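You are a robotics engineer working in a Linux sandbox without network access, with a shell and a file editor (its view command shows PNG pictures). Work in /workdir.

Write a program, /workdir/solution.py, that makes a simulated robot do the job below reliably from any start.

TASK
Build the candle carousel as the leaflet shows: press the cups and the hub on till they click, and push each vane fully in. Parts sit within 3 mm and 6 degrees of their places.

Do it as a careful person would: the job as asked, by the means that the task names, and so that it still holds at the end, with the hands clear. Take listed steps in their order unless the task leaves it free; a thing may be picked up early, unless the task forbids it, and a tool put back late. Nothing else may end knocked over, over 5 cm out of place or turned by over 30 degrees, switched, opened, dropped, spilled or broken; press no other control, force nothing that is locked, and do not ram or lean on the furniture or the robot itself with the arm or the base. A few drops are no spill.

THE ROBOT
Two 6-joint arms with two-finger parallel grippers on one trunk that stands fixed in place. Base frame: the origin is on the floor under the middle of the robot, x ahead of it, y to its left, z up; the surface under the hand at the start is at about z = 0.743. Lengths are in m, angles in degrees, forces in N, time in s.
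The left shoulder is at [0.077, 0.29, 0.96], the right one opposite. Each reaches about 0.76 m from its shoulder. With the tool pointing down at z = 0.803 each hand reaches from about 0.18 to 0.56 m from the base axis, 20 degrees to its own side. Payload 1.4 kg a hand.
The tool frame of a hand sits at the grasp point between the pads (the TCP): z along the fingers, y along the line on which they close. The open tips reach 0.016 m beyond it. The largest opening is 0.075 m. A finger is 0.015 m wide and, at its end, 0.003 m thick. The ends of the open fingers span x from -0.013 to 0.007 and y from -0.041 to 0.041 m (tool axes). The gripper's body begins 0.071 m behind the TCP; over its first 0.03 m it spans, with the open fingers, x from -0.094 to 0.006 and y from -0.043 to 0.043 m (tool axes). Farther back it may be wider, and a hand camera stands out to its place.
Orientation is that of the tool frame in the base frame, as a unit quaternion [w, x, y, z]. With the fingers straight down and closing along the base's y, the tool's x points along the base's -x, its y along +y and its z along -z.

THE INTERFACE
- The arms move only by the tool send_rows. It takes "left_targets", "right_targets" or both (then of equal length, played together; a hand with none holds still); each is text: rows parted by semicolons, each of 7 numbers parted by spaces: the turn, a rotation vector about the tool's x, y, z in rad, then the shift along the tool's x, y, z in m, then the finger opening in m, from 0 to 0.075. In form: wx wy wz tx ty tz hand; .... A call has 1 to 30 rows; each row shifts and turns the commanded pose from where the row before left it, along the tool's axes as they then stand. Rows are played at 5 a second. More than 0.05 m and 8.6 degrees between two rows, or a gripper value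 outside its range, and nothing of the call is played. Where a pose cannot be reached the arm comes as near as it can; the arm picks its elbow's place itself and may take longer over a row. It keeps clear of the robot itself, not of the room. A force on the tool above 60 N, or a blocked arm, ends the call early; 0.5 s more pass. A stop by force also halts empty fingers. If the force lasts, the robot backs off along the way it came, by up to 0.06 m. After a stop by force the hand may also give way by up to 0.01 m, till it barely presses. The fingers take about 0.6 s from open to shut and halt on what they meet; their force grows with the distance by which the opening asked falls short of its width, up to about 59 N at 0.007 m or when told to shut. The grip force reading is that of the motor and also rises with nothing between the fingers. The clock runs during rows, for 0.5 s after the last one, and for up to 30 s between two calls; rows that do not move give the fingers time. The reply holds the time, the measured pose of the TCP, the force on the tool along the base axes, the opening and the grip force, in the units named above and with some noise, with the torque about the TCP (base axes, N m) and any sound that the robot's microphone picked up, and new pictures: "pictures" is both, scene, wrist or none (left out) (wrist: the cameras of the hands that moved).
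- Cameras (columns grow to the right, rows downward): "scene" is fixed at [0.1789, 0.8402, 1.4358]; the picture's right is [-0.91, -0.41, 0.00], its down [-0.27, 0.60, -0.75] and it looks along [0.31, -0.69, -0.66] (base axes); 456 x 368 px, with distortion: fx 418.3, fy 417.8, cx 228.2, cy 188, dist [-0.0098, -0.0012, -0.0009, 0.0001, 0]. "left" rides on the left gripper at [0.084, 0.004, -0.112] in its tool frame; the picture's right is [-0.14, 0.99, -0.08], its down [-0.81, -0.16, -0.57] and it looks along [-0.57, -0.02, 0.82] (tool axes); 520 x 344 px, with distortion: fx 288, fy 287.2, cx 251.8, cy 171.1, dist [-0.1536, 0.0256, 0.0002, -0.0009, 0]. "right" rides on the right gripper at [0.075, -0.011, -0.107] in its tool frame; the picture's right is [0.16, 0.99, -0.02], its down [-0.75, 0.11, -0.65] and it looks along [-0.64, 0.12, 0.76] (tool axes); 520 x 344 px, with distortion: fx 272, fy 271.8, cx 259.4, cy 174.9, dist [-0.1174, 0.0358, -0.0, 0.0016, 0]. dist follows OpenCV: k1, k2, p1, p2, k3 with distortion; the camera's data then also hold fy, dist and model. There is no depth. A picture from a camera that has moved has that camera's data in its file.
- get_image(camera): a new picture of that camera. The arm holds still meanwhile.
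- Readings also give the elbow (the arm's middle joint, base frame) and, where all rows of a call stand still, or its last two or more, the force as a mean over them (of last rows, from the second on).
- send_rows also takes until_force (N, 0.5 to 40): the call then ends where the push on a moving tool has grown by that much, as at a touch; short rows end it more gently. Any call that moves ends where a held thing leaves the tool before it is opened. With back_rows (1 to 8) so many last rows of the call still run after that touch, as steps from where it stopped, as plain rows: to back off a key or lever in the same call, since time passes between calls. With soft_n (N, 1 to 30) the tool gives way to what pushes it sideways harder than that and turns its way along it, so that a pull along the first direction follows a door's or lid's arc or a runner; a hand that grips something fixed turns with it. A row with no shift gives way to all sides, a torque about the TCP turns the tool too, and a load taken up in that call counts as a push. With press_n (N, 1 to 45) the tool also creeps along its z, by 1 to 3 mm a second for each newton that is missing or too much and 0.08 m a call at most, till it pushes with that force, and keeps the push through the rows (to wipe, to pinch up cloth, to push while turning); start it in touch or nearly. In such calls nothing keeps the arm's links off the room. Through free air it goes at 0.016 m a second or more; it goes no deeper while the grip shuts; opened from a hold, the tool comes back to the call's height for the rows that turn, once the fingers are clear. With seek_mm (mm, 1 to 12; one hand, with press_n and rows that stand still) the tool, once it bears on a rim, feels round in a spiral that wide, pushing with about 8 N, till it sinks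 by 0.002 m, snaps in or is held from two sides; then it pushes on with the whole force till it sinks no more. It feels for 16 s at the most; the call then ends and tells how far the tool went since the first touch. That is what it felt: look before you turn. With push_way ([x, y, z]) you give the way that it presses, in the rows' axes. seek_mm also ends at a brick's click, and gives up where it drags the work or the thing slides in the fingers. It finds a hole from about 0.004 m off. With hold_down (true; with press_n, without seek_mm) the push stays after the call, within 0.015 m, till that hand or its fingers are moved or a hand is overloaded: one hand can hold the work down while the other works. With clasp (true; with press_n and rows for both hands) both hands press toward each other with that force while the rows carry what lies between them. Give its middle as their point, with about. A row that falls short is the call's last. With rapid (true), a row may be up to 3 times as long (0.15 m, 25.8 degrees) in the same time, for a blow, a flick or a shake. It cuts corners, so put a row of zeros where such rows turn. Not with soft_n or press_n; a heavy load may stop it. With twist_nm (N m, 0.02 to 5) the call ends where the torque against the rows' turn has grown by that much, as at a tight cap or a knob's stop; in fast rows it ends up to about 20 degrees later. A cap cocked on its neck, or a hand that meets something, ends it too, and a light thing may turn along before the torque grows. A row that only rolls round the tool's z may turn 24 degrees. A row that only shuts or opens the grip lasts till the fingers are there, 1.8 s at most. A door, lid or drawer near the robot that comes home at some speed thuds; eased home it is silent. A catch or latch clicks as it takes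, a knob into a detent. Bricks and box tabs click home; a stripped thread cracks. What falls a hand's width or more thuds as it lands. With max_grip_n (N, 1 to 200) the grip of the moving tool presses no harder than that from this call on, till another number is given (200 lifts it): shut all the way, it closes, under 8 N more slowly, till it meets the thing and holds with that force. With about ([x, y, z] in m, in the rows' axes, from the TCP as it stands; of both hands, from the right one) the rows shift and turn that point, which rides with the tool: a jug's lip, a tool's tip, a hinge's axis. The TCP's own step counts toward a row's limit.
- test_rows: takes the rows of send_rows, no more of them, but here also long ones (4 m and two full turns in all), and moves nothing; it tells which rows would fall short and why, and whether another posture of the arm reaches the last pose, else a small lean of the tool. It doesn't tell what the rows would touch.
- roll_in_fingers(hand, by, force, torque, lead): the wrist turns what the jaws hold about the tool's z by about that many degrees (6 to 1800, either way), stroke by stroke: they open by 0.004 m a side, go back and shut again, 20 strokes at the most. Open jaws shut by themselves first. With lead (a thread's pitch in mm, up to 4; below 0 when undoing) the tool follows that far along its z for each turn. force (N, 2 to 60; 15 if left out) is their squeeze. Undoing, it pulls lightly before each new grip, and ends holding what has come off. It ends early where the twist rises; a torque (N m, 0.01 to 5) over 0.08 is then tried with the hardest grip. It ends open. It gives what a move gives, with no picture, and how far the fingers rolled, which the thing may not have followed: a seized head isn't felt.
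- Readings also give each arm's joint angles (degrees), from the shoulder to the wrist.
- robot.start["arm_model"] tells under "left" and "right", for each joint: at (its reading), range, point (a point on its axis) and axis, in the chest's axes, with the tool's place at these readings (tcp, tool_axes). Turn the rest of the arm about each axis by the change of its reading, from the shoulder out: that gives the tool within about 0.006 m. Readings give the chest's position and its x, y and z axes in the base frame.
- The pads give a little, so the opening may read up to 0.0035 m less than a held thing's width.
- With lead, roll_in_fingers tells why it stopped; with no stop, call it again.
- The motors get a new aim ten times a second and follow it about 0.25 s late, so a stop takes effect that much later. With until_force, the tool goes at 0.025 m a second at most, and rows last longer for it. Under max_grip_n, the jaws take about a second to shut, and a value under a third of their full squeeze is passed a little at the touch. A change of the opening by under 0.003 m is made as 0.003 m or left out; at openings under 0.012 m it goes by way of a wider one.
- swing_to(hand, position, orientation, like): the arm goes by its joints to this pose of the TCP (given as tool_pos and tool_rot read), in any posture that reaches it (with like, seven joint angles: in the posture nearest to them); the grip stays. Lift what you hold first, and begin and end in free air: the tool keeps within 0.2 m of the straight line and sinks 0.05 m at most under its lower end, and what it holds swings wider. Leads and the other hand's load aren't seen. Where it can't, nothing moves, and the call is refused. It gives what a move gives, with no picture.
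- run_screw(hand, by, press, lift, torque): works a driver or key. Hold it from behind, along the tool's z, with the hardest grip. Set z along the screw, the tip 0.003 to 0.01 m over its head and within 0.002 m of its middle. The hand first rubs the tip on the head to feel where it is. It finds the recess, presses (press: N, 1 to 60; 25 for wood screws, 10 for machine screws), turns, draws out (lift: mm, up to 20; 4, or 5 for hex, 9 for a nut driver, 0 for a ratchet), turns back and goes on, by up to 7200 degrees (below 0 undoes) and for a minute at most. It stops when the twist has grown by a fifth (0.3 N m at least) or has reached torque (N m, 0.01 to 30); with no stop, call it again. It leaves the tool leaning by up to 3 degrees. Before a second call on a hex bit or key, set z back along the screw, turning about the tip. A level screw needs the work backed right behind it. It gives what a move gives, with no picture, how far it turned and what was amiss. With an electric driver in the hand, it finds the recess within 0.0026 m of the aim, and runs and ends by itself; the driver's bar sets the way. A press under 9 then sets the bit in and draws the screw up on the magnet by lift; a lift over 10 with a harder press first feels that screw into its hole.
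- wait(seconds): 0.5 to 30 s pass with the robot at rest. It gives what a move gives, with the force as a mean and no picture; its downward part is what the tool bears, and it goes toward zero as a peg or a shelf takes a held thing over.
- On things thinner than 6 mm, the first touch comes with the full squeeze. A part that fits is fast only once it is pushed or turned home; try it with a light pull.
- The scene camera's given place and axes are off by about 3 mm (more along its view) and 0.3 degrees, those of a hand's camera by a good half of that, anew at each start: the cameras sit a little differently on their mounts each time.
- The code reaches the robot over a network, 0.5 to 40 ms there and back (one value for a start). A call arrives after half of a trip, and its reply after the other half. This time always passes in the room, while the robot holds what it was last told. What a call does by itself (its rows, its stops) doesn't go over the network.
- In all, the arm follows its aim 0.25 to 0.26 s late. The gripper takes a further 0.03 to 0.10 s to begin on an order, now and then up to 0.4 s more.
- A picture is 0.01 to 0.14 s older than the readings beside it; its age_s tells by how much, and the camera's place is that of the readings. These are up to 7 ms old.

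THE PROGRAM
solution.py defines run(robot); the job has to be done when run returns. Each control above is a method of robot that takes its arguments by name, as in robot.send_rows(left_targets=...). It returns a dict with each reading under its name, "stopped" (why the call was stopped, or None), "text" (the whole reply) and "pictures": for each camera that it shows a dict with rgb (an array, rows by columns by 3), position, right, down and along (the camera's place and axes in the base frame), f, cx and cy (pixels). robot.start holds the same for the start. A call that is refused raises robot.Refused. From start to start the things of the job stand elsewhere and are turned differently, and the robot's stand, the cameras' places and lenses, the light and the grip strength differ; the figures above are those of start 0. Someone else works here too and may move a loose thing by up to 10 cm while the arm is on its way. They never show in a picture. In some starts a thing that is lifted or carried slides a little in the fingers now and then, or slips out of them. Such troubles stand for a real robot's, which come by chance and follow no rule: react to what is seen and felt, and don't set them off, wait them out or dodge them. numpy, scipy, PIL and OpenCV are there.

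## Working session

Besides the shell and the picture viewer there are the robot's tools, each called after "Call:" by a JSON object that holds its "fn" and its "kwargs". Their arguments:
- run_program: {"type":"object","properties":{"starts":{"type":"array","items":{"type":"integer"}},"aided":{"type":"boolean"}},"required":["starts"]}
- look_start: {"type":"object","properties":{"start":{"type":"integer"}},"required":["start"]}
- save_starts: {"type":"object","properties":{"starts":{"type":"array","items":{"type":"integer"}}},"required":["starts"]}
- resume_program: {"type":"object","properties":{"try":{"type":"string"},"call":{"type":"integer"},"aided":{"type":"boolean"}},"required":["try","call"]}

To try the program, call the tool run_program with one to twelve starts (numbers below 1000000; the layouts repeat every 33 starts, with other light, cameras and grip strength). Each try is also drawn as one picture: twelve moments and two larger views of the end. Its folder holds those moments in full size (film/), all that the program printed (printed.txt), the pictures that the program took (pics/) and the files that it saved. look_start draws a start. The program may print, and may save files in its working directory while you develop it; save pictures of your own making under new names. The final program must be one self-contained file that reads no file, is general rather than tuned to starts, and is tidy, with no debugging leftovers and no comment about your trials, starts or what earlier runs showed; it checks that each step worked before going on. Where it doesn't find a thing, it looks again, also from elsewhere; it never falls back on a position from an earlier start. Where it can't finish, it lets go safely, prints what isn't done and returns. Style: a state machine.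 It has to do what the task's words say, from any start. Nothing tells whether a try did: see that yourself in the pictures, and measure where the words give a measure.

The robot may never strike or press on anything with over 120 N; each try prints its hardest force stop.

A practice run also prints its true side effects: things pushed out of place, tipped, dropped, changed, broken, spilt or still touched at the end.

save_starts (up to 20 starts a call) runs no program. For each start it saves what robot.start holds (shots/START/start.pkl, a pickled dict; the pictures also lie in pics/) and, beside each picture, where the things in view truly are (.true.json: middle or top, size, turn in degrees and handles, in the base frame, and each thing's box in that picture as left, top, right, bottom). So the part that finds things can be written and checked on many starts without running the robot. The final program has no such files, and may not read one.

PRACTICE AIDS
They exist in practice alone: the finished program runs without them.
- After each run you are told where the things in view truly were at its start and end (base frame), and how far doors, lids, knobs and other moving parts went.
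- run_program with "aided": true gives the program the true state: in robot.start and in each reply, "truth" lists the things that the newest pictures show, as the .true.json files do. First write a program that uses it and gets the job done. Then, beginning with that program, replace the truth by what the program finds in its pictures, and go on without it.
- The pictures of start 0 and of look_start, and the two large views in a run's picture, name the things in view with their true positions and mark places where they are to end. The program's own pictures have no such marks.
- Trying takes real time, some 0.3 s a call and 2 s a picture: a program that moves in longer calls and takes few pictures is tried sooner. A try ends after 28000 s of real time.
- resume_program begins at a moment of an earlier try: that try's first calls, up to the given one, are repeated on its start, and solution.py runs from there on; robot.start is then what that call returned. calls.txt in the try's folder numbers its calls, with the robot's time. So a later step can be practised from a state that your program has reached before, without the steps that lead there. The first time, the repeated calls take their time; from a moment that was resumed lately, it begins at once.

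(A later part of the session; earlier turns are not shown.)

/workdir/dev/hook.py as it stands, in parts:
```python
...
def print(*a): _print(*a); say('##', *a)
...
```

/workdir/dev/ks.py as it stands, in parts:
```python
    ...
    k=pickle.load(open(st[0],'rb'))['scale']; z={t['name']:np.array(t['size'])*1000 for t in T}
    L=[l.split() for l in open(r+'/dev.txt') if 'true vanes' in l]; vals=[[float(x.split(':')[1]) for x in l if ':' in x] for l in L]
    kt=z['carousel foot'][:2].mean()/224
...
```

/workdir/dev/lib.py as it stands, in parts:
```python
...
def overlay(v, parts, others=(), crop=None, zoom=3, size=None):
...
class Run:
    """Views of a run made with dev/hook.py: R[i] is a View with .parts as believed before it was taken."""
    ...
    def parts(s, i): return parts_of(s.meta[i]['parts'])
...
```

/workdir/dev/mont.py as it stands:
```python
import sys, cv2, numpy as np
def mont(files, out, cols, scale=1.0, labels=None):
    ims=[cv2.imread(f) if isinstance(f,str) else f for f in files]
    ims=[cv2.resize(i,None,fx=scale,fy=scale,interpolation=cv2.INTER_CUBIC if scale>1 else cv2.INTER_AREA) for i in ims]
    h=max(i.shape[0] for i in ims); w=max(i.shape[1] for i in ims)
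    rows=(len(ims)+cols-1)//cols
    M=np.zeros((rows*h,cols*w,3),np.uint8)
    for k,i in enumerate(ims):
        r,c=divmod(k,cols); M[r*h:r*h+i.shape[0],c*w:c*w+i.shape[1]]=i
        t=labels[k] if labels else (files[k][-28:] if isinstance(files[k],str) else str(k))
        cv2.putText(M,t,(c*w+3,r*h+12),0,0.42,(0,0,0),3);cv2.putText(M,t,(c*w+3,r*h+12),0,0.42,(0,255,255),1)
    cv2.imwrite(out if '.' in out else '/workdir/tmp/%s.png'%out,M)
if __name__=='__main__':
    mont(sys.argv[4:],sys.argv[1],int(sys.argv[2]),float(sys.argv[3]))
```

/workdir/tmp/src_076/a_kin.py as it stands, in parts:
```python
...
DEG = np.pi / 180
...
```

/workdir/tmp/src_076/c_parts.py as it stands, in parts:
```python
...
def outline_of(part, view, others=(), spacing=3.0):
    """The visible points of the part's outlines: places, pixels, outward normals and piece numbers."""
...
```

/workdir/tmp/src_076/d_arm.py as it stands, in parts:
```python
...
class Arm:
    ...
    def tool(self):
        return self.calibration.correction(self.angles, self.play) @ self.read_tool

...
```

```bash
cd /workdir; grep "true vanes\|PRODS\|JOB.*vane\|JOB.*twirl.*hub\|Setback" runs/077_start324/dev.txt | sed 's/      true vanes/ /; s/choose t[0-9]* c[0-9]* //; s/\[.*\]//; s/pitch.*//' | paste -sd' ' | sed 's/ PRODS/\nP/g; s/ JOB/\nJ/g' | cut -c1-150 | tail -28; cd dev; cat > _t.py <<'E'
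from lib import *
ims = []
for run, ids in (('077_start315', (308,)), ('077_start324', (553, 554))):
    R = Run(run)
    for i in ids:
        v = R[i]; P = R.parts(i); Q = [p for p in P if p.kind in ('foot', 'hub')]
        ims.append(overlay(v, Q, P, zoom=2, size=(520, 400))); print(run, i, v.side, v.tool[:3, 3], v.angles / DEG, [len(outline_of(q, v, P)[0]) for q in Q])
cv2.imwrite('/workdir/tmp/a.png', np.hstack(ims))
E
OMP_NUM_THREADS=1 timeout 100 python _t.py
```

```text
J twirl left hub  turn 45    t1572  -155:3.9 -95:1.0
J carry left vane     t1670  -156:4.4 -96:1.1 143:2.7
J twirl left hub  turn 60    t1730  -157:4.9 -98:5.3 -37:1.9
J carry left vane     t1824  -157:9.2 -97:5.8 -37:1.7 143:0.0
P l-157   t1879  -174:4.0 -114:4.4 -54:2.2 126:2.0
J twirl left hub  turn 75    t1936  -160:1.2 -100:5.6 -40:4.6 20:2.0
J carry left vane     t2032  -160:1.6 -100:9.8 -40:5.7 20:2.5 140:0.9
P r-100   t2080  -160:1.3 -100:3.7 -40:6.0 20:1.9 140:2.7
J rake left vane  
J twirl left hub  turn 75    t2178  -145:1.8 -85:0.7 -25:5.5 35:7.8 95:3.1
J carry left vane     t2269  -146:1.8 -86:1.3 -27:10.0 34:7.0 94:2.4 154:4.0
P r-26   t2316  -148:3.3 -88:1.1 -28:3.7 32:7.2 92:2.3 152:6.8
P l152   t2368  -149:4.4 -88:0.8 -29:5.9 31:7.3 91:3.6 151:4.2
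P r-28   t2410  -149:3.8 -90:1.8 -29:2.0 31:7.8 91:2.5 151:4.9
P l91+r-89 l31+r-149 l151+r-29   t2529  -152:2.8 -91:1.5 -32:4.1 28:3.1 89:1.8 149:5.0
P l89+r-91 l29+r-151 l149+r-31   t2646  -154:1.4 -94:2.2 -34:3.5 26:2.3 86:1.4 146:3.8
P l87+r-93 l27+r-153 l147+r-33   t2760  -155:1.4 -95:1.6 -36:4.1 25:2.8 85:1.3 145:3.8
P l85+r-95 l25+r-155 l145+r-35   t2875  -157:2.2 -97:1.1 -37:3.7 23:2.2 83:1.1 143:3.7
P l83+r-97 l23+r-157 l143+r-37   t2993  -160:2.0 -99:1.5 -40:3.4 20:2.0 81:1.5 140:3.4
P l81+r-99 l21+r-159 l141+r-39   t3110  -161:1.8 -101:1.8 -41:3.1 19:2.6 79:1.0 139:3.4
P l79+r-101 l19+r-161 l139+r-41   t3234  -165:2.7 -105:2.0 -45:4.4 15:2.2 75:0.7 135:8.1
P l136   t3285  -165:2.9 -105:1.8 -46:4.6 15:1.7 75:2.2 134:2.2
P r-45   t3328  -165:4.2 -105:1.5 -45:3.9 15:2.8 75:0.9 135:5.8
P l136   t3378  -165:3.4 -105:1.8 -45:6.5 15:4.4 75:1.9 135:3.9
P r-44   t3420  -165:4.1 -105:2.4 -45:3.7 15:3.9 75:1.5 135:6.7
P l136   t3472  -165:4.9 -105:2.0 -46:6.3 15:3.9 75:1.9 134:3.4
P r-45   t3515  -165:4.7 -105:1.8 -45:3.5 15:4.1 75:2.1 135:5.5
P l135   t3567  -165:3.9 -105:1.9 -46:6.2 15:4.9 75:2.0 134:3.5 ## Setback in 'audit': a foot is not where it was
077_start315 308 left [ 0.33 -0.17  1.  ] [ -57.56   29.52  -17.7    45.67   10.06 -104.32] [98, 15]
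077_start324 553 right [ 0.35 -0.01  1.03] [46.51  4.06  3.66 40.22 -0.88  1.34] [32, 124]
077_start324 554 right [ 0.44 -0.05  1.03] [ 25.79  27.66 -28.91  68.63  35.49 -57.75] [30, 118]
```

View /workdir/tmp/a.png

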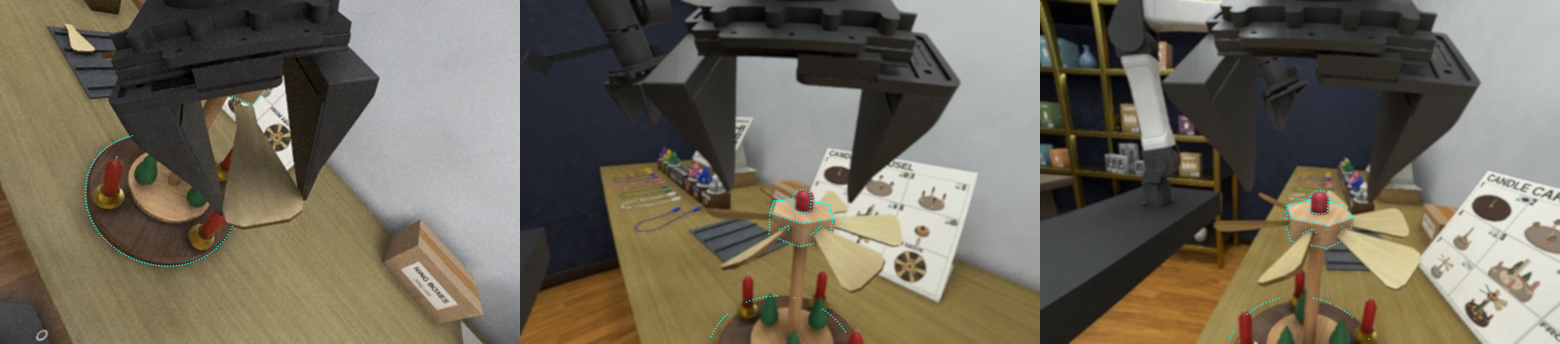

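```bash
cd /workdir && wc -l src/*.py && cat src/i_task.py
```

```text
   240 src/a_kin.py
   167 src/b_view.py
   324 src/c_parts.py
   223 src/d_arm.py
   129 src/e_plan.py
   203 src/f_find.py
   274 src/g_bench.py
   418 src/h_jobs.py
   530 src/i_task.py
  2508 total


# ---------------------------------------------------------------------------
# The state machine. Each state is a method that returns the next state.
# ---------------------------------------------------------------------------

PATIENCE = 10
MOST_JOBS = 110
MOST_TOURS = 4
MOST_PRODS = 24
LIGHT_PUSH = 1.5


class Builder:
    def __init__(self, robot):
        self.bench = Bench(robot)
        self.planner = Planner(self.bench)
        self.job, self.arm, self.part = None, None, None
        self.seat, self.spin, self.watched, self.caught = None, None, [], False
        self.setbacks, self.jobs, self.misses, self.tours, self.prods = 0, 0, 0, 0, 0
        self.slack, self.proud = [], []

    def run(self):
        """Step through the states. Pictures that give a step nothing to reckon with count as a setback too."""
        state = self.survey
        while state:
            try:
                state = state()
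            except (Setback, ValueError, IndexError) as setback:
                print(f"Setback in '{state.__name__}': {setback}")
                self.setbacks += 1
                state = None if state == self.finish else self.recover if self.setbacks < PATIENCE + 3 else self.finish
        undone = [f"{count} x {kind} not fitted" for kind, count in self.bench.undone().items()]
        undone += [f"a {part.kind} is not fully home" for part in self.proud]
        print(f"Not done: {', '.join(undone)}." if undone else "The carousel is built.")

    def go_on(self):
        return self.carry if self.arm and self.arm.held else self.choose

    # Looking and choosing

    def survey(self):
        bench = self.bench
        self.tours += 1
        if self.tours > MOST_TOURS:
            self.setbacks, bench.unseen_height = max(self.setbacks, PATIENCE), 0.0
            return self.go_on()
        overview = Overview(bench.tour(8 * DEG * (self.tours > 1)))
        if bench.foot:
            bench.find_foot(overview)
        else:
            bench.get_bearings(overview)
        if not bench.foot or bench.foot in bench.astray():
            return self.survey
        for kind, fitting in FITTINGS.items():
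            while len(bench.all(kind)) < fitting.count and bench.trace(kind, overview):
                pass
        bench.unseen_height = 0.0
        return self.go_on()

    def search(self):
        """Find a part that is not where it was, with the hands kept above it wherever it may be."""
        bench, part, views = self.bench, self.bench.astray()[0], []
        place = np.array([*part.middle()[:2], bench.table])
        bench.unseen_height = np.ptp(np.concatenate([member.skin() for member in part.family()])[:, 2])
        if part is bench.foot:
            self.planner.site = None
        else:
            bench.parts.remove(part)
        for arm in bench.arms:
            bench.rise(arm, max(bench.table + bench.unseen_height + 0.05 - arm.tool[2, 3], 0))
        for arm in bench.nearest_arms(place):
            views += bench.look_around(arm, place, 0.3, (60, 60, 60))
            overview = Overview(views, place[:2] - 0.25, place[:2] + 0.25)
            bench.miss(part)
            if bench.find_foot(overview) if part is bench.foot else bench.trace(part.kind, overview):
                bench.unseen_height = 0.0
                return self.search if bench.astray() else self.go_on()
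        return self.survey

    def choose(self):
        bench = self.bench
        kind = bench.next_kind()
        self.jobs += 1
        if self.jobs > MOST_JOBS or self.setbacks >= PATIENCE:
            return self.finish
        if bench.astray():
            return self.search
        if not kind and not self.slack:
            return self.audit
        self.planner.whim, bench.daring = min(0.3 * self.setbacks + 0.04 * self.prods, 1.0), 0.0
        self.job = self.planner.prod(self.slack) if self.slack else None
        if not self.job and not bench.loose(kind):
            return self.survey if kind else self.finish
        self.job = self.job or bench.dare(self.planner.next_job, kind)
        if not self.job:
            bench.miss(bench.loose(kind)[0])
            raise Setback(f"no way to fit a {kind}")
        self.arm, self.part = self.job.arm, self.job.part
        self.seat, self.misses, self.watched = self.job.goal if self.job.manner == "carry" else None, 0, []
        return self.prod if self.job.manner == "prod" else self.approach

    # Taking and moving a part

    def approach(self):
        bench, arm, part, grip = self.bench, self.arm, self.part, self.job.grip
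        bench.rest(arm.other)
        arm.spread()
        views = bench.look_at(arm, (part.pose @ grip.tool)[:3, 3], distance=0.22) if not part.seat else []
        bench.confirm(part, views, 4)
        arm.opening = grip.opening
        bench.move(arm, part.pose @ grip.tool @ BACK)
        views.append(bench.look(arm))
        bench.track(part, views)
        arm.glide(part.pose @ grip.tool @ between(np.eye(4), BACK, 0.4))
        views.append(arm.look())
        bench.confirm(part, views, 2)
        if arm.settle(part.pose @ grip.tool) > 7 * MM and self.job.manner == "carry":
            raise Setback(f"the hand does not get to the {part.kind}")
        if grip.sink:
            arm.glide(nudged(part.pose @ grip.tool, -grip.sink * EZ), 2 * MM)
        return {"rake": self.rake, "twirl": self.twirl}.get(self.job.manner, self.grasp)

    def grasp(self):
        self.arm.shut(self.job.grip.squeeze)
        self.take()
        return self.lift if self.job.manner == "carry" else self.slide

    def take(self):
        """Make sure that the fingers have closed on the part."""
        arm, part = self.arm, self.part
        if not -5.5 * MM < arm.width - self.job.grip.width < 4 * MM or self.empty():
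            self.bench.miss(part)
            raise Setback(f"the fingers closed to {arm.width / MM:.0f} mm, which does not suit the {part.kind}")
        arm.held, arm.hold = part, inverse(arm.tool) @ part.pose

    def empty(self):
        return self.arm.width < 0.3 * self.job.grip.width

    def slide(self):
        """Move the foot just clear of the table, since the fingers slip round its needle while it drags."""
        arm, height = self.arm, self.arm.tool[2, 3]
        path = arm.calibration.posture(pose(6 * MM * EZ) @ line(self.part.pose, self.job.goal, 6 * MM) @ inverse(arm.hold))[0]
        for pull in np.outer(range(1, 10), EZ):
            arm.follow(path[[0, 0]], pull)
            if arm.tool[2, 3] > height + 3.5 * MM:
                break
        arm.follow(path, pull)
        arm.follow(path[[-1, -1]], pull / 2)
        arm.settle(self.job.goal @ inverse(arm.hold), 2 * MM, 3)
        self.leave_at([*self.part.place[:2], self.job.goal[2, 3]])
        return self.release

    def twirl(self):
        """Turn the spindle by a light and brief grip, since fitted vanes creep outward while it is touched."""
        arm = self.arm
        arm.shut(LIGHT_SQUEEZE, 1)
        self.take()
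        arm.follow(arm.calibration.posture(line(self.part.pose, self.job.goal, 20 * MM)[1:] @ inverse(arm.hold))[0])
        self.leave_at(self.job.goal[:3, 3])
        return self.release

    def leave_at(self, place):
        """A part that was slid or twirled has turned with the hand, but does not keep the hand's lean."""
        self.arm.held, self.part.pose = None, pose(place, EZ * heading(self.part.pose[:3, 0]))

    def rake(self):
        """Draw a part nearer, pressing down so that the slanting fingers do not ride up over it."""
        arm, (stroke, end) = self.arm, self.job.goal
        path = line(arm.tool, nudged(arm.tool, stroke + (HOOK_ROOM + 8 * MM) * unit(stroke)), 5 * MM)[1:]
        arm.follow(arm.calibration.posture(path)[0], LIGHT_PUSH * (np.tan(tilt_of(arm.tool)) if self.part.kind == "vane" else -0.7) * EZ)
        self.part.pose = end
        return self.release

    def prod(self):
        """Push vanes home. Any touch turns the fan a little and shakes the other vanes outward, so the touches are few and brief."""
        bench, hub, planned = self.bench, self.part, self.part.pose
        self.prods += 1
        for prods in self.job.goal:
            bench.rest(prods[0].arm.other)
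            for arm, _, start, _ in prods:
                arm.shut(FULL_SQUEEZE, 1)
                bench.move(arm, start @ BACK)
            views, leads = bench.showing(hub, [prod.arm.look() for prod in prods]), []
            if views and fit({hub: freedoms((1, 1, 1), (0, 0, 3))}, views, bench.besides(hub))[0] < 0.3:
                return self.audit
            for arm, vane, start, stroke in prods:
                start = nudged(start, carry(hub.pose @ inverse(planned) @ start, PINCH) - carry(start, PINCH))
                arm.settle(start, 2 * MM)
                leads.append(arm.leads(arm.calibration.posture(pose([stroke, stroke, stroke + 15 * MM * vane.seat.outward]) @ start)[0]))
            prods[0].arm.drive(*leads)
            for arm, vane, _, _ in prods:
                vane.pose = vane.seat.pose
                self.slack.remove(vane)
                self.withdraw(arm)
        return self.choose if self.slack else self.audit

    def lift(self):
        self.arm.glide(nudged(self.arm.tool, 20 * MM * EZ), 6 * MM)
        self.bench.rise(self.arm, 0.07)
        return self.carry

    def check_hold(self, views):
        """See how the part sits in the fingers; it may have slid or turned between the pads."""
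        arm, part, swivels = self.arm, self.part, self.job.grip.swivels
        if self.empty():
            raise Setback(f"the {part.kind} has left the fingers")
        pinch, trials = arm.tool @ pose(PINCH), []
        depths = np.arange(0, max(part.skin()[:, 2].max() - pinch[2, 3], MM), 18 * MM)[:3]
        slips = [(0, np.eye(4), 2)] + [(0.04 + 2.2 * depth, pose(-depth * EZ), 6) for depth in depths]
        slips += [(0.08, pinch @ turn(EY, angle * DEG) @ inverse(pinch), 6) for angle in (-14, 14, -28, 28) if swivels]
        for cost, slip, doubt in slips:
            trial = Part(part.kind, slip @ part.pose, part.scale)
            ways = freedoms((doubt, 1.5, doubt), np.multiply((1.5, doubt, 1.5), swivels), axes=arm.tool[:3, :3])
            trials.append((cost - fit({trial: ways}, views, self.bench.besides(part))[0], trial))
        part.pose = cheapest(trials).pose
        arm.hold = inverse(arm.tool) @ part.pose

    def carry(self):
        bench, arm, part = self.bench, self.arm, self.part
        self.check_hold([bench.look(arm)])
        bench.rest(arm.other)
        grips = [self.job.grip._replace(tool=inverse(arm.hold), cost=0)]
        cost, _, self.spin = seating(bench.space(arm), self.seat, grips)
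        if cost >= NEVER or self.misses > 3 or self.setbacks >= PATIENCE:
            way = bench.dare(self.planner.way_down, arm, grips)
            if not way:
                raise Setback(f"no place for the {part.kind}")
            self.seat, self.spin = way
            self.setbacks += 1
        else:
            bench.check()
        bench.move(arm, self.over_seat(self.seat.depth + HOVER))
        return self.sight if self.seat.base else self.set_down

    def set_down(self):
        self.check_hold([self.arm.look()])
        self.arm.settle(self.over_seat(10 * MM), 2 * MM)
        self.arm.glide(self.over_seat(-3 * MM), 2 * MM)
        return self.release

    # Fitting it

    def over_seat(self, out):
        """The tool's pose with the part this far out of its seat."""
        return nudged(self.seat.pose @ self.spin, out * self.seat.outward) @ inverse(self.arm.hold)

    def way_left(self):
        """How far the part is out of its seat. Under a push the arm gives more than its motors tell."""
        return self.seat.way_left(self.part) + GIVE * self.arm.pushing

    def sight(self):
        """Look at the part and its seat with both hands. If it has turned in the fingers, the hand's pose is chosen anew."""
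        bench, arm, base, hold = self.bench, self.arm, self.seat.base, self.arm.hold
        views = [bench.look(arm)]
        bench.check()
        self.caught, arm.claims = False, [arm.calibration.posture(self.over_seat(0))[0]]
        try:
            watching = bench.look_at(arm.other, self.seat.entrance, views + self.watched[-1:], 0.17, 25 * DEG, [self.seat.outward])
        finally:
            arm.claims = []
        self.watched += watching
        views += watching
        self.check_hold(views)
        if length(rotvec_of(arm.hold @ inverse(hold))) > 11 * DEG:
            self.misses += 1
            return self.carry
        if self.part.kind in ("candle", "fir"):
            fit({bench.foot: freedoms((3, 3, 1), (0, 0, 2))}, views, bench.besides(bench.foot), 1.5 * MM)
        if base.kind == "hub" or self.part.kind == "fir":
            follow_turn(base, views, bench.besides(base))
        if fit({base: freedoms((3, 3, 2), (0, 0, 2))}, views, bench.besides(base), 1.5 * MM)[0] < 0.3:
            bench.miss(base)
        bench.check()
        return self.align

    def measure(self, base_doubt, doubt):
        """Fit the part and its base to the pictures of both hands. Tells how well the part shows."""
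        arm, part, base = self.arm, self.part, self.seat.base
        views = [arm.look()] + ([arm.other.look()] if self.watched else [])
        ways = {base: freedoms((base_doubt, base_doubt, 1), (0, 0, 0.3 if base.kind == "foot" else base_doubt)),
                part: freedoms([doubt] * 3, [doubt * self.job.grip.swivels] * 3)}
        scores = fit(ways, views, self.bench.parts + self.bench.arms, 1.5 * MM)
        arm.hold = inverse(arm.tool) @ part.pose if arm.held else arm.hold
        return scores[1]

    def align(self):
        """Bring the part close over the mouth of its seat. Each fit starts from the same hold, so that errors do not add up."""
        arm, part, seat, hold = self.arm, self.part, self.seat, self.arm.hold
        for clearance in (12, 5, 4, 4):
            arm.settle(self.over_seat(seat.depth + clearance * MM), (0.6 + 0.1 * clearance) * MM, 3)
            expected, part.pose = part.place - seat.mouth, arm.tool @ hold
            if self.measure(1.5, 1.5) < 0.35:
                raise Setback(f"the {part.kind} does not show over its seat")
            if clearance < 10 and length(part.place - seat.mouth - expected) < 1.2 * MM:
                break
        arm.settle(self.over_seat(seat.depth + 3 * MM), 0.6 * MM)
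        if self.way_left() > seat.depth + 15 * MM:
            self.bench.miss(seat.base)
        self.bench.check()
        arm.sounds = ""
        return self.insert

    def sway(self):
        """How far the part follows when it is drawn from side to side under a light push."""
        aside, places = ring(self.arm.bearing(self.part.place) + 90 * DEG), []
        for shifts in ((3, 6, 8), (5, 2, -1, -4, -6, -8), (0, 0)):
            self.arm.rub(self.over_seat(self.seat.depth), -LIGHT_PUSH * EZ, np.outer(shifts, aside * MM))
            places.append(self.part.place @ aside)
        return places[0] - places[1]

    def rub(self):
        shifts = strokes(5 * MM, 20, 0) if self.part.kind == "vane" else strokes(8.5 * MM, 50, 0.15)
        self.arm.rub(self.over_seat(self.way_left()), -LIGHT_PUSH * self.seat.outward, shifts @ self.seat.axes)

    def has_caught(self):
        """A cup hardly sinks before it clicks, but its stud keeps it from swaying. The hub gives way to a vane that has not gone in."""
        if self.part.kind == "cup":
            return self.sway() < 9 * MM
        if self.part.kind == "vane":
            self.measure(3, 0.5)
        return self.way_left() < self.seat.depth - 4 * MM

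    def insert(self):
        """Bring the part into the mouth of its seat, rubbing it about if it comes to stand on the rim."""
        for rubbing in (False, True):
            if rubbing:
                self.rub()
            self.arm.glide(self.over_seat(max(self.seat.depth - (8 + 3 * rubbing) * MM, -2 * MM * rubbing)), 1.5 * MM)
            self.caught = self.has_caught()
            if self.caught:
                return self.slide_in if self.part.kind == "vane" else self.lower
        return self.back_out

    def slide_in(self):
        self.arm.glide(self.over_seat(-3 * MM), 2 * MM)
        self.measure(3, 0.5)
        if self.way_left() > 5 * MM:
            self.rub()
            self.measure(3, 0.5)
        if self.way_left() > 10 * MM:
            return self.back_out
        self.arm.glide(self.over_seat(self.way_left() + MM), 1.5 * MM)
        return self.release

    def lower(self):
        arm, part = self.arm, self.part
        part.pose = nudged(part.pose, (self.seat.mouth - part.place) * (1, 1, 0))
        arm.hold = inverse(arm.tool) @ part.pose
        out = self.way_left()
        while out > 0 and self.way_left() < out + 3 * MM:
            out = max(out - 6 * MM, 0)
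            arm.glide(self.over_seat(out), 2 * MM)
        return self.press

    def is_home(self):
        if FITTINGS[self.part.kind].clicks:
            return "snap" in self.arm.sounds or "click" in self.arm.sounds
        return self.way_left() < 3.4 * MM

    def work_in(self, force):
        """Push on the part, and rock it if that is not enough. Tells how far it went."""
        arm, before = self.arm, self.way_left()
        steady = min(force, arm.lasting_push(arm.posture))
        surge = np.interp(range(10), (3, 5, 6, 8), (steady, force, force, steady))
        for forces, rocking in (([steady] * 3, 0), (surge, np.clip(0.025 * force, 0.15, 0.3 + 0.2 * min(self.misses, 2))), ([steady] * 2, 0)):
            arm.push(self.over_seat(max(self.way_left(), 0)), forces, rocking)
            if self.is_home() and not rocking:
                break
        return before - self.way_left()

    def press(self):
        if FITTINGS[self.part.kind].clicks:
            self.watched = []
            self.bench.rest(self.arm.other)
        for force in FITTINGS[self.part.kind].forces:
            while self.work_in(force) > 4 * MM and not self.is_home():
                pass
            if self.is_home():
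                self.arm.ease()
                return self.release
        self.arm.ease()
        return self.back_out

    def base_clings(self, rise):
        """Whether a light base has come along with the part that was raised off it."""
        base = self.seat.base
        trial, views = Part(base.kind, base.pose, base.scale), [self.arm.look()]
        for doubt in (0.4 * rise / MM, 1.5):
            share = fit({trial: freedoms((3, 3, doubt), (doubt / 3, doubt / 3, 1))}, views, self.bench.besides(base))[0]
        return share > 0.4 and (trial.seats[base.seats.index(self.seat)].mouth - self.seat.mouth)[2] > rise / 2

    def back_out(self):
        """Draw the part out for a new try, unless it sits on its pin and only has to be pressed again."""
        arm, seat, clicks = self.arm, self.seat, FITTINGS[self.seat.kind].clicks
        if clicks and self.caught and self.is_home():
            return self.press
        print(f"The {self.part.kind} did not go home; trying again.")
        self.misses += 1
        if clicks and self.caught and self.misses % 3 and self.has_caught():
            return self.press
        if clicks and self.way_left() < seat.depth + 3 * MM:
            self.measure(5, 0.5)
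            start = arm.tool
            arm.glide(nudged(start, (seat.depth + 7 * MM) * EZ), 1.5 * MM)
            self.caught = self.base_clings(arm.tool[2, 3] - start[2, 3])
            if self.caught:
                arm.glide(start, 1.5 * MM)
                return self.lower if self.misses < PATIENCE else self.finish
        self.caught = False
        arm.glide(nudged(arm.tool, (seat.depth + HOVER - self.way_left()) * seat.outward), 2 * MM)
        return self.sight if self.misses < 4 else self.carry

    def release(self):
        self.let_go(self.arm)
        if self.seat and self.seat.base:
            return self.inspect
        return self.audit if self.part.kind == "hub" and self.part.riders() else self.review

    def let_go(self, arm):
        arm.held = None
        if arm.opening == 0 and arm.width > 2 * MM:
            arm.fingers(arm.width + min(self.job.grip.room + MM, 14 * MM))
        self.withdraw(arm)

    def withdraw(self, arm):
        for share in (1, 0.6, 0.3):
            away = arm.tool @ between(np.eye(4), BACK, share)
            if arm.reaches(away, 0):
                arm.glide(away, 6 * MM)
                return

    # Checking

    def review(self):
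        """See where a part has come to stand that was set down, slid or turned."""
        bench, arm, part = self.bench, self.arm, self.part
        if self.seat:
            part.pose, part.shifts = self.seat.pose @ self.spin, part.shifts + 1
        views = [arm.look()]
        arm.spread()
        views += bench.look_at(arm, part.middle(), views, 0.22, 35 * DEG)
        follow_turn(part, views, bench.parts)
        bench.confirm(part, views, 4)
        return self.choose

    def inspect(self):
        """See whether the part has stayed in its seat with the fingers off it."""
        bench, part, seat = self.bench, self.part, self.seat
        if part.kind != "vane":
            part.pose = seat.pose @ self.spin
        if self.measure(2.5, 2.5) < 0.3 and not FITTINGS[part.kind].clicks:
            bench.confirm(part, bench.look_around(self.arm, part.middle(), 0.2, (50, 35)), 3)
        elif self.way_left() > 4 * MM and part.kind in ("candle", "spindle", "fir"):
            if self.misses < 4:
                return self.regrip
            self.proud.append(part)
        part.seat, seat.part, part.pose = seat, part, seat.pose @ self.spin
        self.setbacks, self.tours, self.prods = 0, 1, 0
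        print(f"A {part.kind} is fitted.")
        return self.audit if part.kind == "vane" else self.roll_call if bench.next_kind() == "hub" else self.choose

    def regrip(self):
        arm = self.arm
        arm.settle(self.part.pose @ inverse(arm.hold))
        arm.shut(self.job.grip.squeeze)
        arm.held = self.part
        return self.back_out

    def audit(self):
        """Look the fan over. Vanes that are close to falling out are pushed back at once, and at the end all are pushed home."""
        bench, hub = self.bench, self.bench.all("hub")[0]
        bench.measure_fan(hub)
        vanes, touches_ahead = hub.riders(), 1 if bench.undone() else 2
        self.proud = [part for part in self.proud if part.kind != "vane"] + [vane for vane in vanes if creep_of(vane) > 3 * MM]
        self.slack = [vane for vane in vanes if creep_of(vane) > max(10 * MM - touches_ahead * bench.looseness(vane), 5 * MM)]
        if self.prods >= (3 if bench.undone() else MOST_PRODS):
            self.slack = []
        elif not bench.undone() and not self.slack and max(map(creep_of, vanes)) > min(2.2 + 0.07 * self.prods, 2.9) * MM:
            self.slack = vanes
        bench.check()
        return self.choose if bench.undone() or self.slack else self.roll_call

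    def roll_call(self):
        """Make sure that the candles and firs still stand in their seats, before the fan is built over them and after."""
        bench, foot = self.bench, self.bench.foot
        views = [view for arm in bench.arms for view in bench.look_around(arm, foot.place + 0.06 * EZ, 0.3, (35, 35))]
        hubs = [(hub, hub.pose) for hub in bench.all("hub")]
        fit({foot: freedoms((8, 8, 1), (0, 0, 4))}, views, bench.besides(foot))
        follow_turn(bench.all("spindle")[0], views, bench.parts)
        for hub, at in hubs:
            hub.pose = at
        for part in bench.all("candle") + bench.all("fir"):
            trial, showing = Part(part.kind, part.pose, part.scale), bench.showing(part, views)
            if showing and fit({trial: freedoms((3, 3, 1), (1, 1, 1))}, showing, bench.besides(part))[0] < 0.3:
                bench.unseat(part)
        bench.check()
        return self.choose if bench.undone() else self.finish

    # Setbacks and the end

    def recover(self):
        bench, arm = self.bench, self.arm
        for each in bench.arms:
            each.relax()
        if arm and arm.held and self.empty():
            bench.miss(arm.held)
            arm.held = None
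        if arm and arm.held and self.seat:
            if self.seat.base and length(self.part.place - self.seat.mouth) < self.seat.depth + 15 * MM:
                return self.back_out
            self.misses += 1
            bench.rise(arm, HOVER)
        elif arm:
            self.arm = None
            self.let_go(arm)
        return self.survey if not bench.foot else self.search if bench.astray() else self.go_on()

    def finish(self):
        for arm in self.bench.arms:
            if arm.held:
                arm.relax()
                self.bench.rise(arm, min(self.bench.table + 7 * MM - arm.held.skin()[:, 2].min(), 0))
                self.let_go(arm)
        for arm in self.bench.arms:
            self.bench.rest(arm)


def run(robot):
    Builder(robot).run()
```

```bash
cd /workdir && cat src/g_bench.py
```

```text
# ---------------------------------------------------------------------------
# The bench: what is known of the scene, and moving and looking in it.
# ---------------------------------------------------------------------------

REST = np.array([20, -12, 10, 65, 0, 0]) * DEG
TOUR = np.array([(-30, -25, 35, 40, -10, 30), (-35, 5, 5, 70, -5, -10), (-45, 25, -5, 65, 10, 20), (-50, 30, -20, 76, 35, -70),
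                 (-35, 5, 20, 65, 20, -70), (-30, -15, 20, 70, 25, -70), (0, -20, 30, 70, -35, -75), (0, 5, 0, 70, -10, 10),
                 (-5, 0, 20, 75, 30, 35), (10, -20, 15, 75, 0, 55), (25, -20, 30, 65, -20, 75), (50, 10, 0, 70, -35, 50),
                 (40, 0, 5, 76, -25, -15), (30, -10, 45, 20, 10, -45)]) * DEG
GAZE = unit(np.array([-0.33, 0, 0.94]))
USUAL_TABLE = 0.743
TRAVEL_HEIGHT = 0.11


def mirrored(arm, posture):
    return posture * np.where(np.array(JOINT_AXES) == 1, 1, SIDES[arm.side])


def grid(low, high, step):
    return combinations(*(np.arange(a, b + step / 2, step) for a, b in zip(low, high))).T


class Bench:
    def __init__(self, robot):
        self.arms = []
        self.arms += [Arm(robot, side, self.arms) for side in SIDES]
        self.foot, self.parts, self.clutter = None, [], np.zeros((1, 3))
        self.table, self.scale = USUAL_TABLE, None
        self.unseen_height, self.daring = 0.09, 0.0
        self.borders, self.rails, self.creeps = None, None, [[], [], []]
        self.random = np.random.default_rng(0)

    def all(self, kind):
        return [part for part in self.parts if part.kind == kind]

    def loose(self, *kinds):
        return [part for part in self.parts if part.kind in kinds and not part.seat]

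    def astray(self):
        return [part for part in self.parts if part.missed > 1]

    def besides(self, part):
        return [thing for thing in self.parts + self.arms if thing is not part]

    def free_seats(self, kind):
        return [seat for part in self.foot.family() for seat in part.seats if seat.kind == kind and not seat.part]

    def undone(self):
        """How many parts of each kind are still to be fitted, in the leaflet's order."""
        counts = {kind: fitting.count - len(self.all(kind)) + len(self.loose(kind)) for kind, fitting in FITTINGS.items()}
        return {kind: count for kind, count in counts.items() if count}

    def next_kind(self):
        return next(iter(self.undone()), None)

    def resting(self, without=()):
        return [part for part in self.parts if part not in without and all(part is not arm.held for arm in self.arms)]

    def points(self, without=()):
        return np.concatenate([self.clutter] + [part.skin() for part in self.resting(without)])

    def inside(self, places):
        """How far the places lie within the patch of table over which the kit was spread."""
        return -(places[..., :2] @ self.borders[:, :2].T + self.borders[:, 2]).max(-1)

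    def space(self, arm, without=(), alone=False):
        return Space(arm, self.table + self.unseen_height - 3 * MM, self.table + TRAVEL_HEIGHT, self.resting(without),
                     self.clutter, [mirrored(arm.other, REST)] if alone else [arm.other.posture, *arm.other.claims], self.daring)

    def dare(self, plan, *arguments):
        """What the plan gives with the least daring that gives anything."""
        for self.daring in (0.0, 2 * MM, 4.5 * MM):
            result = plan(*arguments)
            if result:
                return result
        self.daring = 0.0
        return None

    def go(self, arm, posture):
        arm.trim = np.zeros(6)
        arm.follow(self.space(arm).route(arm.posture, posture))

    def move(self, arm, goal):
        if not arm.reaches(goal, 0):
            raise Setback("a pose is out of reach")
        self.go(arm, arm.calibration.posture(goal)[0])

    def rise(self, arm, height):
        arm.glide(self.space(arm).above(arm.tool, height))

    def rest(self, arm):
        if abs(arm.posture - mirrored(arm, REST)).max() > 3 * DEG:
            self.go(arm, mirrored(arm, REST))

    def showing(self, part, views):
        """Those of the views in which the part should be well seen."""
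        return [view for view in views if length(part.middle() - view.eye) < 0.6 and len(outline_of(part, view, self.besides(part))[0]) >= 25]

    def likeness(self, part, views):
        return likeness(part.kind, part.pose, part.scale, views, self.besides(part))

    def look(self, arm):
        """A view from where the arm is. Counts for each loose part how many views in a row have failed to show it."""
        view = arm.look()
        for part in self.resting():
            if not part.seat and self.showing(part, [view]):
                part.missed = part.missed + 1 if self.likeness(part, [view]) < 0.25 else 0
        return view

    def viewpoints(self, arm, points, shunned, distance, slope):
        """Poses of the hand for seeing the points across the shunned directions, the best first."""
        target = points.mean(0)
        yaws, pitches, extras = combinations(np.arange(-90, 91, 15) * DEG, np.arange(0, 61, 10) * DEG, (0, 0.04, 0.09, 0.16, 0.25, 0.36))
        poses = hand_pose(target, arm.bearing(target) + yaws, pitches) @ pose(-arm.lens - np.outer(distance + extras, GAZE))
        sights = poses[:, :3, :3] @ GAZE
        costs = 4 * extras + 0.6 * abs(np.arcsin(-sights[:, 2]) - slope) + 0.05 * abs(yaws)
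        costs += np.max([(sights @ way) ** 2 for way in shunned] or [0], 0)
        space, queue = self.space(arm), sorted((costs[number], number, False) for number in np.flatnonzero(arm.reaches(poses, 4 * DEG)))
        while queue:
            cost, number, checked = heapq.heappop(queue)
            if checked:
                yield poses[number]
            elif space.gap(poses[number]) > 20 * MM:
                hidden = [thing.hides(points, carry(poses[number], arm.lens)) for thing in self.parts + [arm.other]]
                heapq.heappush(queue, (cost + 2 * np.any(hidden, 0).mean(), number, True))

    def look_at(self, arm, points, apart_from=(), distance=0.25, slope=50 * DEG, across=()):
        """A list with a view of the points from another side than the given views, or an empty one if the arm can get none."""
        points = np.atleast_2d(points)
        shunned = [*across, *(unit(points.mean(0) - view.eye) for view in apart_from)]
        for at in itertools.islice(self.viewpoints(arm, points, shunned, distance, slope), 0, 30, 10):
            try:
                self.move(arm, at)
            except NoWay:
                continue
            return [self.look(arm)]
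        return []

    def tour(self, wander):
        """Views of the whole table from many postures of both arms."""
        views = []
        for arm in self.arms:
            self.rest(arm.other)
            arm.spread()
            for posture in TOUR[::int(SIDES[arm.side])]:
                posture = mirrored(arm, posture) + wander * self.random.uniform(-1, 1, 6) * (1, 0, 0, 0.5, 1, 2)
                if not self.parts or self.space(arm).gaps([posture])[0] > 20 * MM:
                    self.go(arm, posture)
                    views.append(arm.look())
        return views

    def get_bearings(self, overview):
        """Calibrate the arms, find the foot, which tells the table's height and the kit's size, and then the other parts."""
        marks, misfit = calibrate(overview.views, [arm.calibration for arm in self.arms])
        for self.foot in find_standing("foot", 1, overview, self.table, None, []) if misfit < 2 else ():
            self.parts, self.table, self.scale = [self.foot], self.foot.place[2], self.foot.scale
            for kind in ("spindle", "candle", "fir", "hub", "vane", "cup"):
                floor = self.table + RAIL_HEIGHT * self.scale * (kind == "vane")
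                self.parts += find_standing(kind, FITTINGS[kind].count, overview, floor, self.scale, self.parts)
            self.map_surroundings(marks)

    def find_foot(self, overview):
        """Find the foot again, with all that it carries, if it has been moved. Tells whether its place is known."""
        if self.foot in self.astray():
            for found in find_standing("foot", 1, overview, self.table, self.scale, self.resting(self.foot.family())):
                self.foot.pose, self.foot.missed = nudged(self.foot.pose, found.place - self.foot.place), 0
                for part in self.foot.family():
                    follow_turn(part, nearest_views(overview.views, part.place, 4), self.parts)
        return self.foot not in self.astray()

    def nearest_arms(self, place):
        return sorted(self.arms, key=lambda arm: length(place - shoulder(arm.side)) + bool(arm.held))

    def look_around(self, arm, place, distance, slopes):
        views = []
        self.rest(arm.other)
        arm.spread()
        for slope in slopes:
            views += self.look_at(arm, place, views, distance, slope * DEG)
        return views

    def trace(self, kind, overview):
        """Add a part that has strayed, if the overview and then closer looks show one. Tells whether they did."""
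        scene = self.table, self.scale, self.resting(), self.free_seats(kind)
        for guess in find_strayed(kind, overview, *scene)[:2]:
            place = guess.middle()
            views = self.look_around(self.nearest_arms(place)[0], place, 0.2, (65, 40, 40)) + nearest_views(overview.views, place, 3)
            for part in find_strayed(kind, Overview(views, place[:2] - 0.13, place[:2] + 0.13), *scene):
                self.parts.append(part)
                self.note_seat(part, views)
                return True
        return False

    def note_seat(self, part, views):
        """Count a part as fitted if the views show it in a seat."""
        for seat in self.free_seats(part.kind):
            if length(part.place - seat.pose[:3, 3]) < 25 * MM and not FITTINGS[part.kind].clicks:
                fit({seat.base: freedoms((4, 4, 1), (0, 0, 3))}, views, self.besides(seat.base))
                if length(part.place - seat.pose[:3, 3]) < (14 if part.kind == "vane" else 5) * MM:
                    part.seat, seat.part = seat, part
                    return

    def map_surroundings(self, marks):
        """Note the patch of table in use, the vanes' ribbed rest, and the marks seen on other things."""
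        kit = np.concatenate([part.skin()[::3] for part in self.parts])
        self.borders = ConvexHull(kit[:, :2]).equations
        marks = marks[(marks[:, 2] > self.table) & (cKDTree(kit[:, :2]).query(marks[:, :2])[0] > 20 * MM)]
        marks = marks[(cKDTree(marks).query(marks, 3)[0][:, 2] < 40 * MM) & (self.inside(marks) < 0) & (marks[:, 0] > 0.2)]
        clouds = [self.clutter, marks]
        vanes = self.all("vane")
        if vanes:
            frame = pose(self.table * EZ, EZ * heading(np.mean([vane.pose[:3, 0] for vane in vanes], 0)))
            tabs = carry(inverse(frame), [vane.place for vane in vanes])[:, :2]
            low, high = tabs.min(0) - (0.01, 0.04), tabs.max(0) + (0.1 * self.scale + 0.015, 0.04)
            ribs = itertools.product(np.add.outer(tabs[:, 0], RAILS * self.scale).ravel(), np.arange(low[1], high[1], 3 * MM))
            clouds += [carry(frame, grid([*low, MM], [*high, MM], 10 * MM)), carry(frame, [(x, y, RAIL_HEIGHT - 4 * MM) for x, y in ribs])]
            self.rails = frame, tabs[:, 1].min(), tabs[:, 1].max()
        self.clutter = np.concatenate(clouds)

    def confirm(self, part, views, doubt):
        """Refine the part's pose, and make sure that the newest view shows it there."""
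        tilt, small = 2 * (tilt_of(part.pose) > 10 * DEG), part.kind in ("cup", "candle", "fir")
        fit({part: freedoms((doubt, doubt, 1.5), (tilt, tilt, max(tilt, 0.7 * doubt * (not small))), 0.025 * small)}, views, self.besides(part))
        part.scale = self.scale
        newest = self.showing(part, views)[-1:]
        if newest and self.likeness(part, newest) < 0.33:
            self.miss(part)
        self.check()

    def track(self, part, views):
        """Confirm the part. If the newest view plainly shows it a little way off, the older views are dropped."""
        trial = Part(part.kind, part.pose, part.scale)
        if not part.seat and self.showing(part, views[-1:]) and self.likeness(part, views[-1:]) < 0.45:
            if fit({trial: freedoms((9, 9, 1))}, views[-1:], self.besides(part))[0] > 0.6 and length(trial.place - part.place) > 8 * MM:
                part.pose, part.missed = trial.pose, 0
                del views[:-1]
        self.confirm(part, views, 3)

    def measure_fan(self, hub):
        """Find where the hub and its vanes are, and note how far each vane has crept since it was last seen or pushed."""
        before = {vane: creep_of(vane) for vane in hub.riders()}
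        views = []
        for arm in self.arms:
            views += self.look_around(arm, hub.place - 0.03 * EZ, 0.3, (35, 70))
            views += self.look_at(arm, hub.place + ring(arm.bearing(hub.place), 0.08))
        follow_turn(hub, views, self.parts)
        for vane in hub.riders():
            if follow_creep(vane, views, self.parts) < 0.3:
                self.unseat(vane)
        ways = {vane: freedoms((2, 1, 1), (1, 1, 1), axes=vane.pose[:3, :3]) for vane in hub.riders()}
        fit({hub: freedoms((2, 2, 1.5), (0.5, 0.5, 1)), **ways}, views, self.parts)
        for vane in ways:
            self.creeps_like(vane).append(min(creep_of(vane) - before[vane], 6 * MM))

    def creeps_like(self, vane):
        """The creeps noted for this vane's slot and for the opposite one, which holds alike."""
        return self.creeps[vane.seat.base.seats.index(vane.seat) % 3]

    def looseness(self, vane):
        """How far one touch of the fan is likely to shake this vane outward."""
        return max(sum(self.creeps_like(vane)) + MM, 0) / (len(self.creeps_like(vane)) + 0.5)

    def miss(self, part):
        (self.foot if part.seat else part).missed = 2

    def unseat(self, part):
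        part.seat.part = part.seat = None
        self.miss(part)

    def check(self):
        for part in self.astray():
            raise Setback(f"a {part.kind} is not where it was")
```

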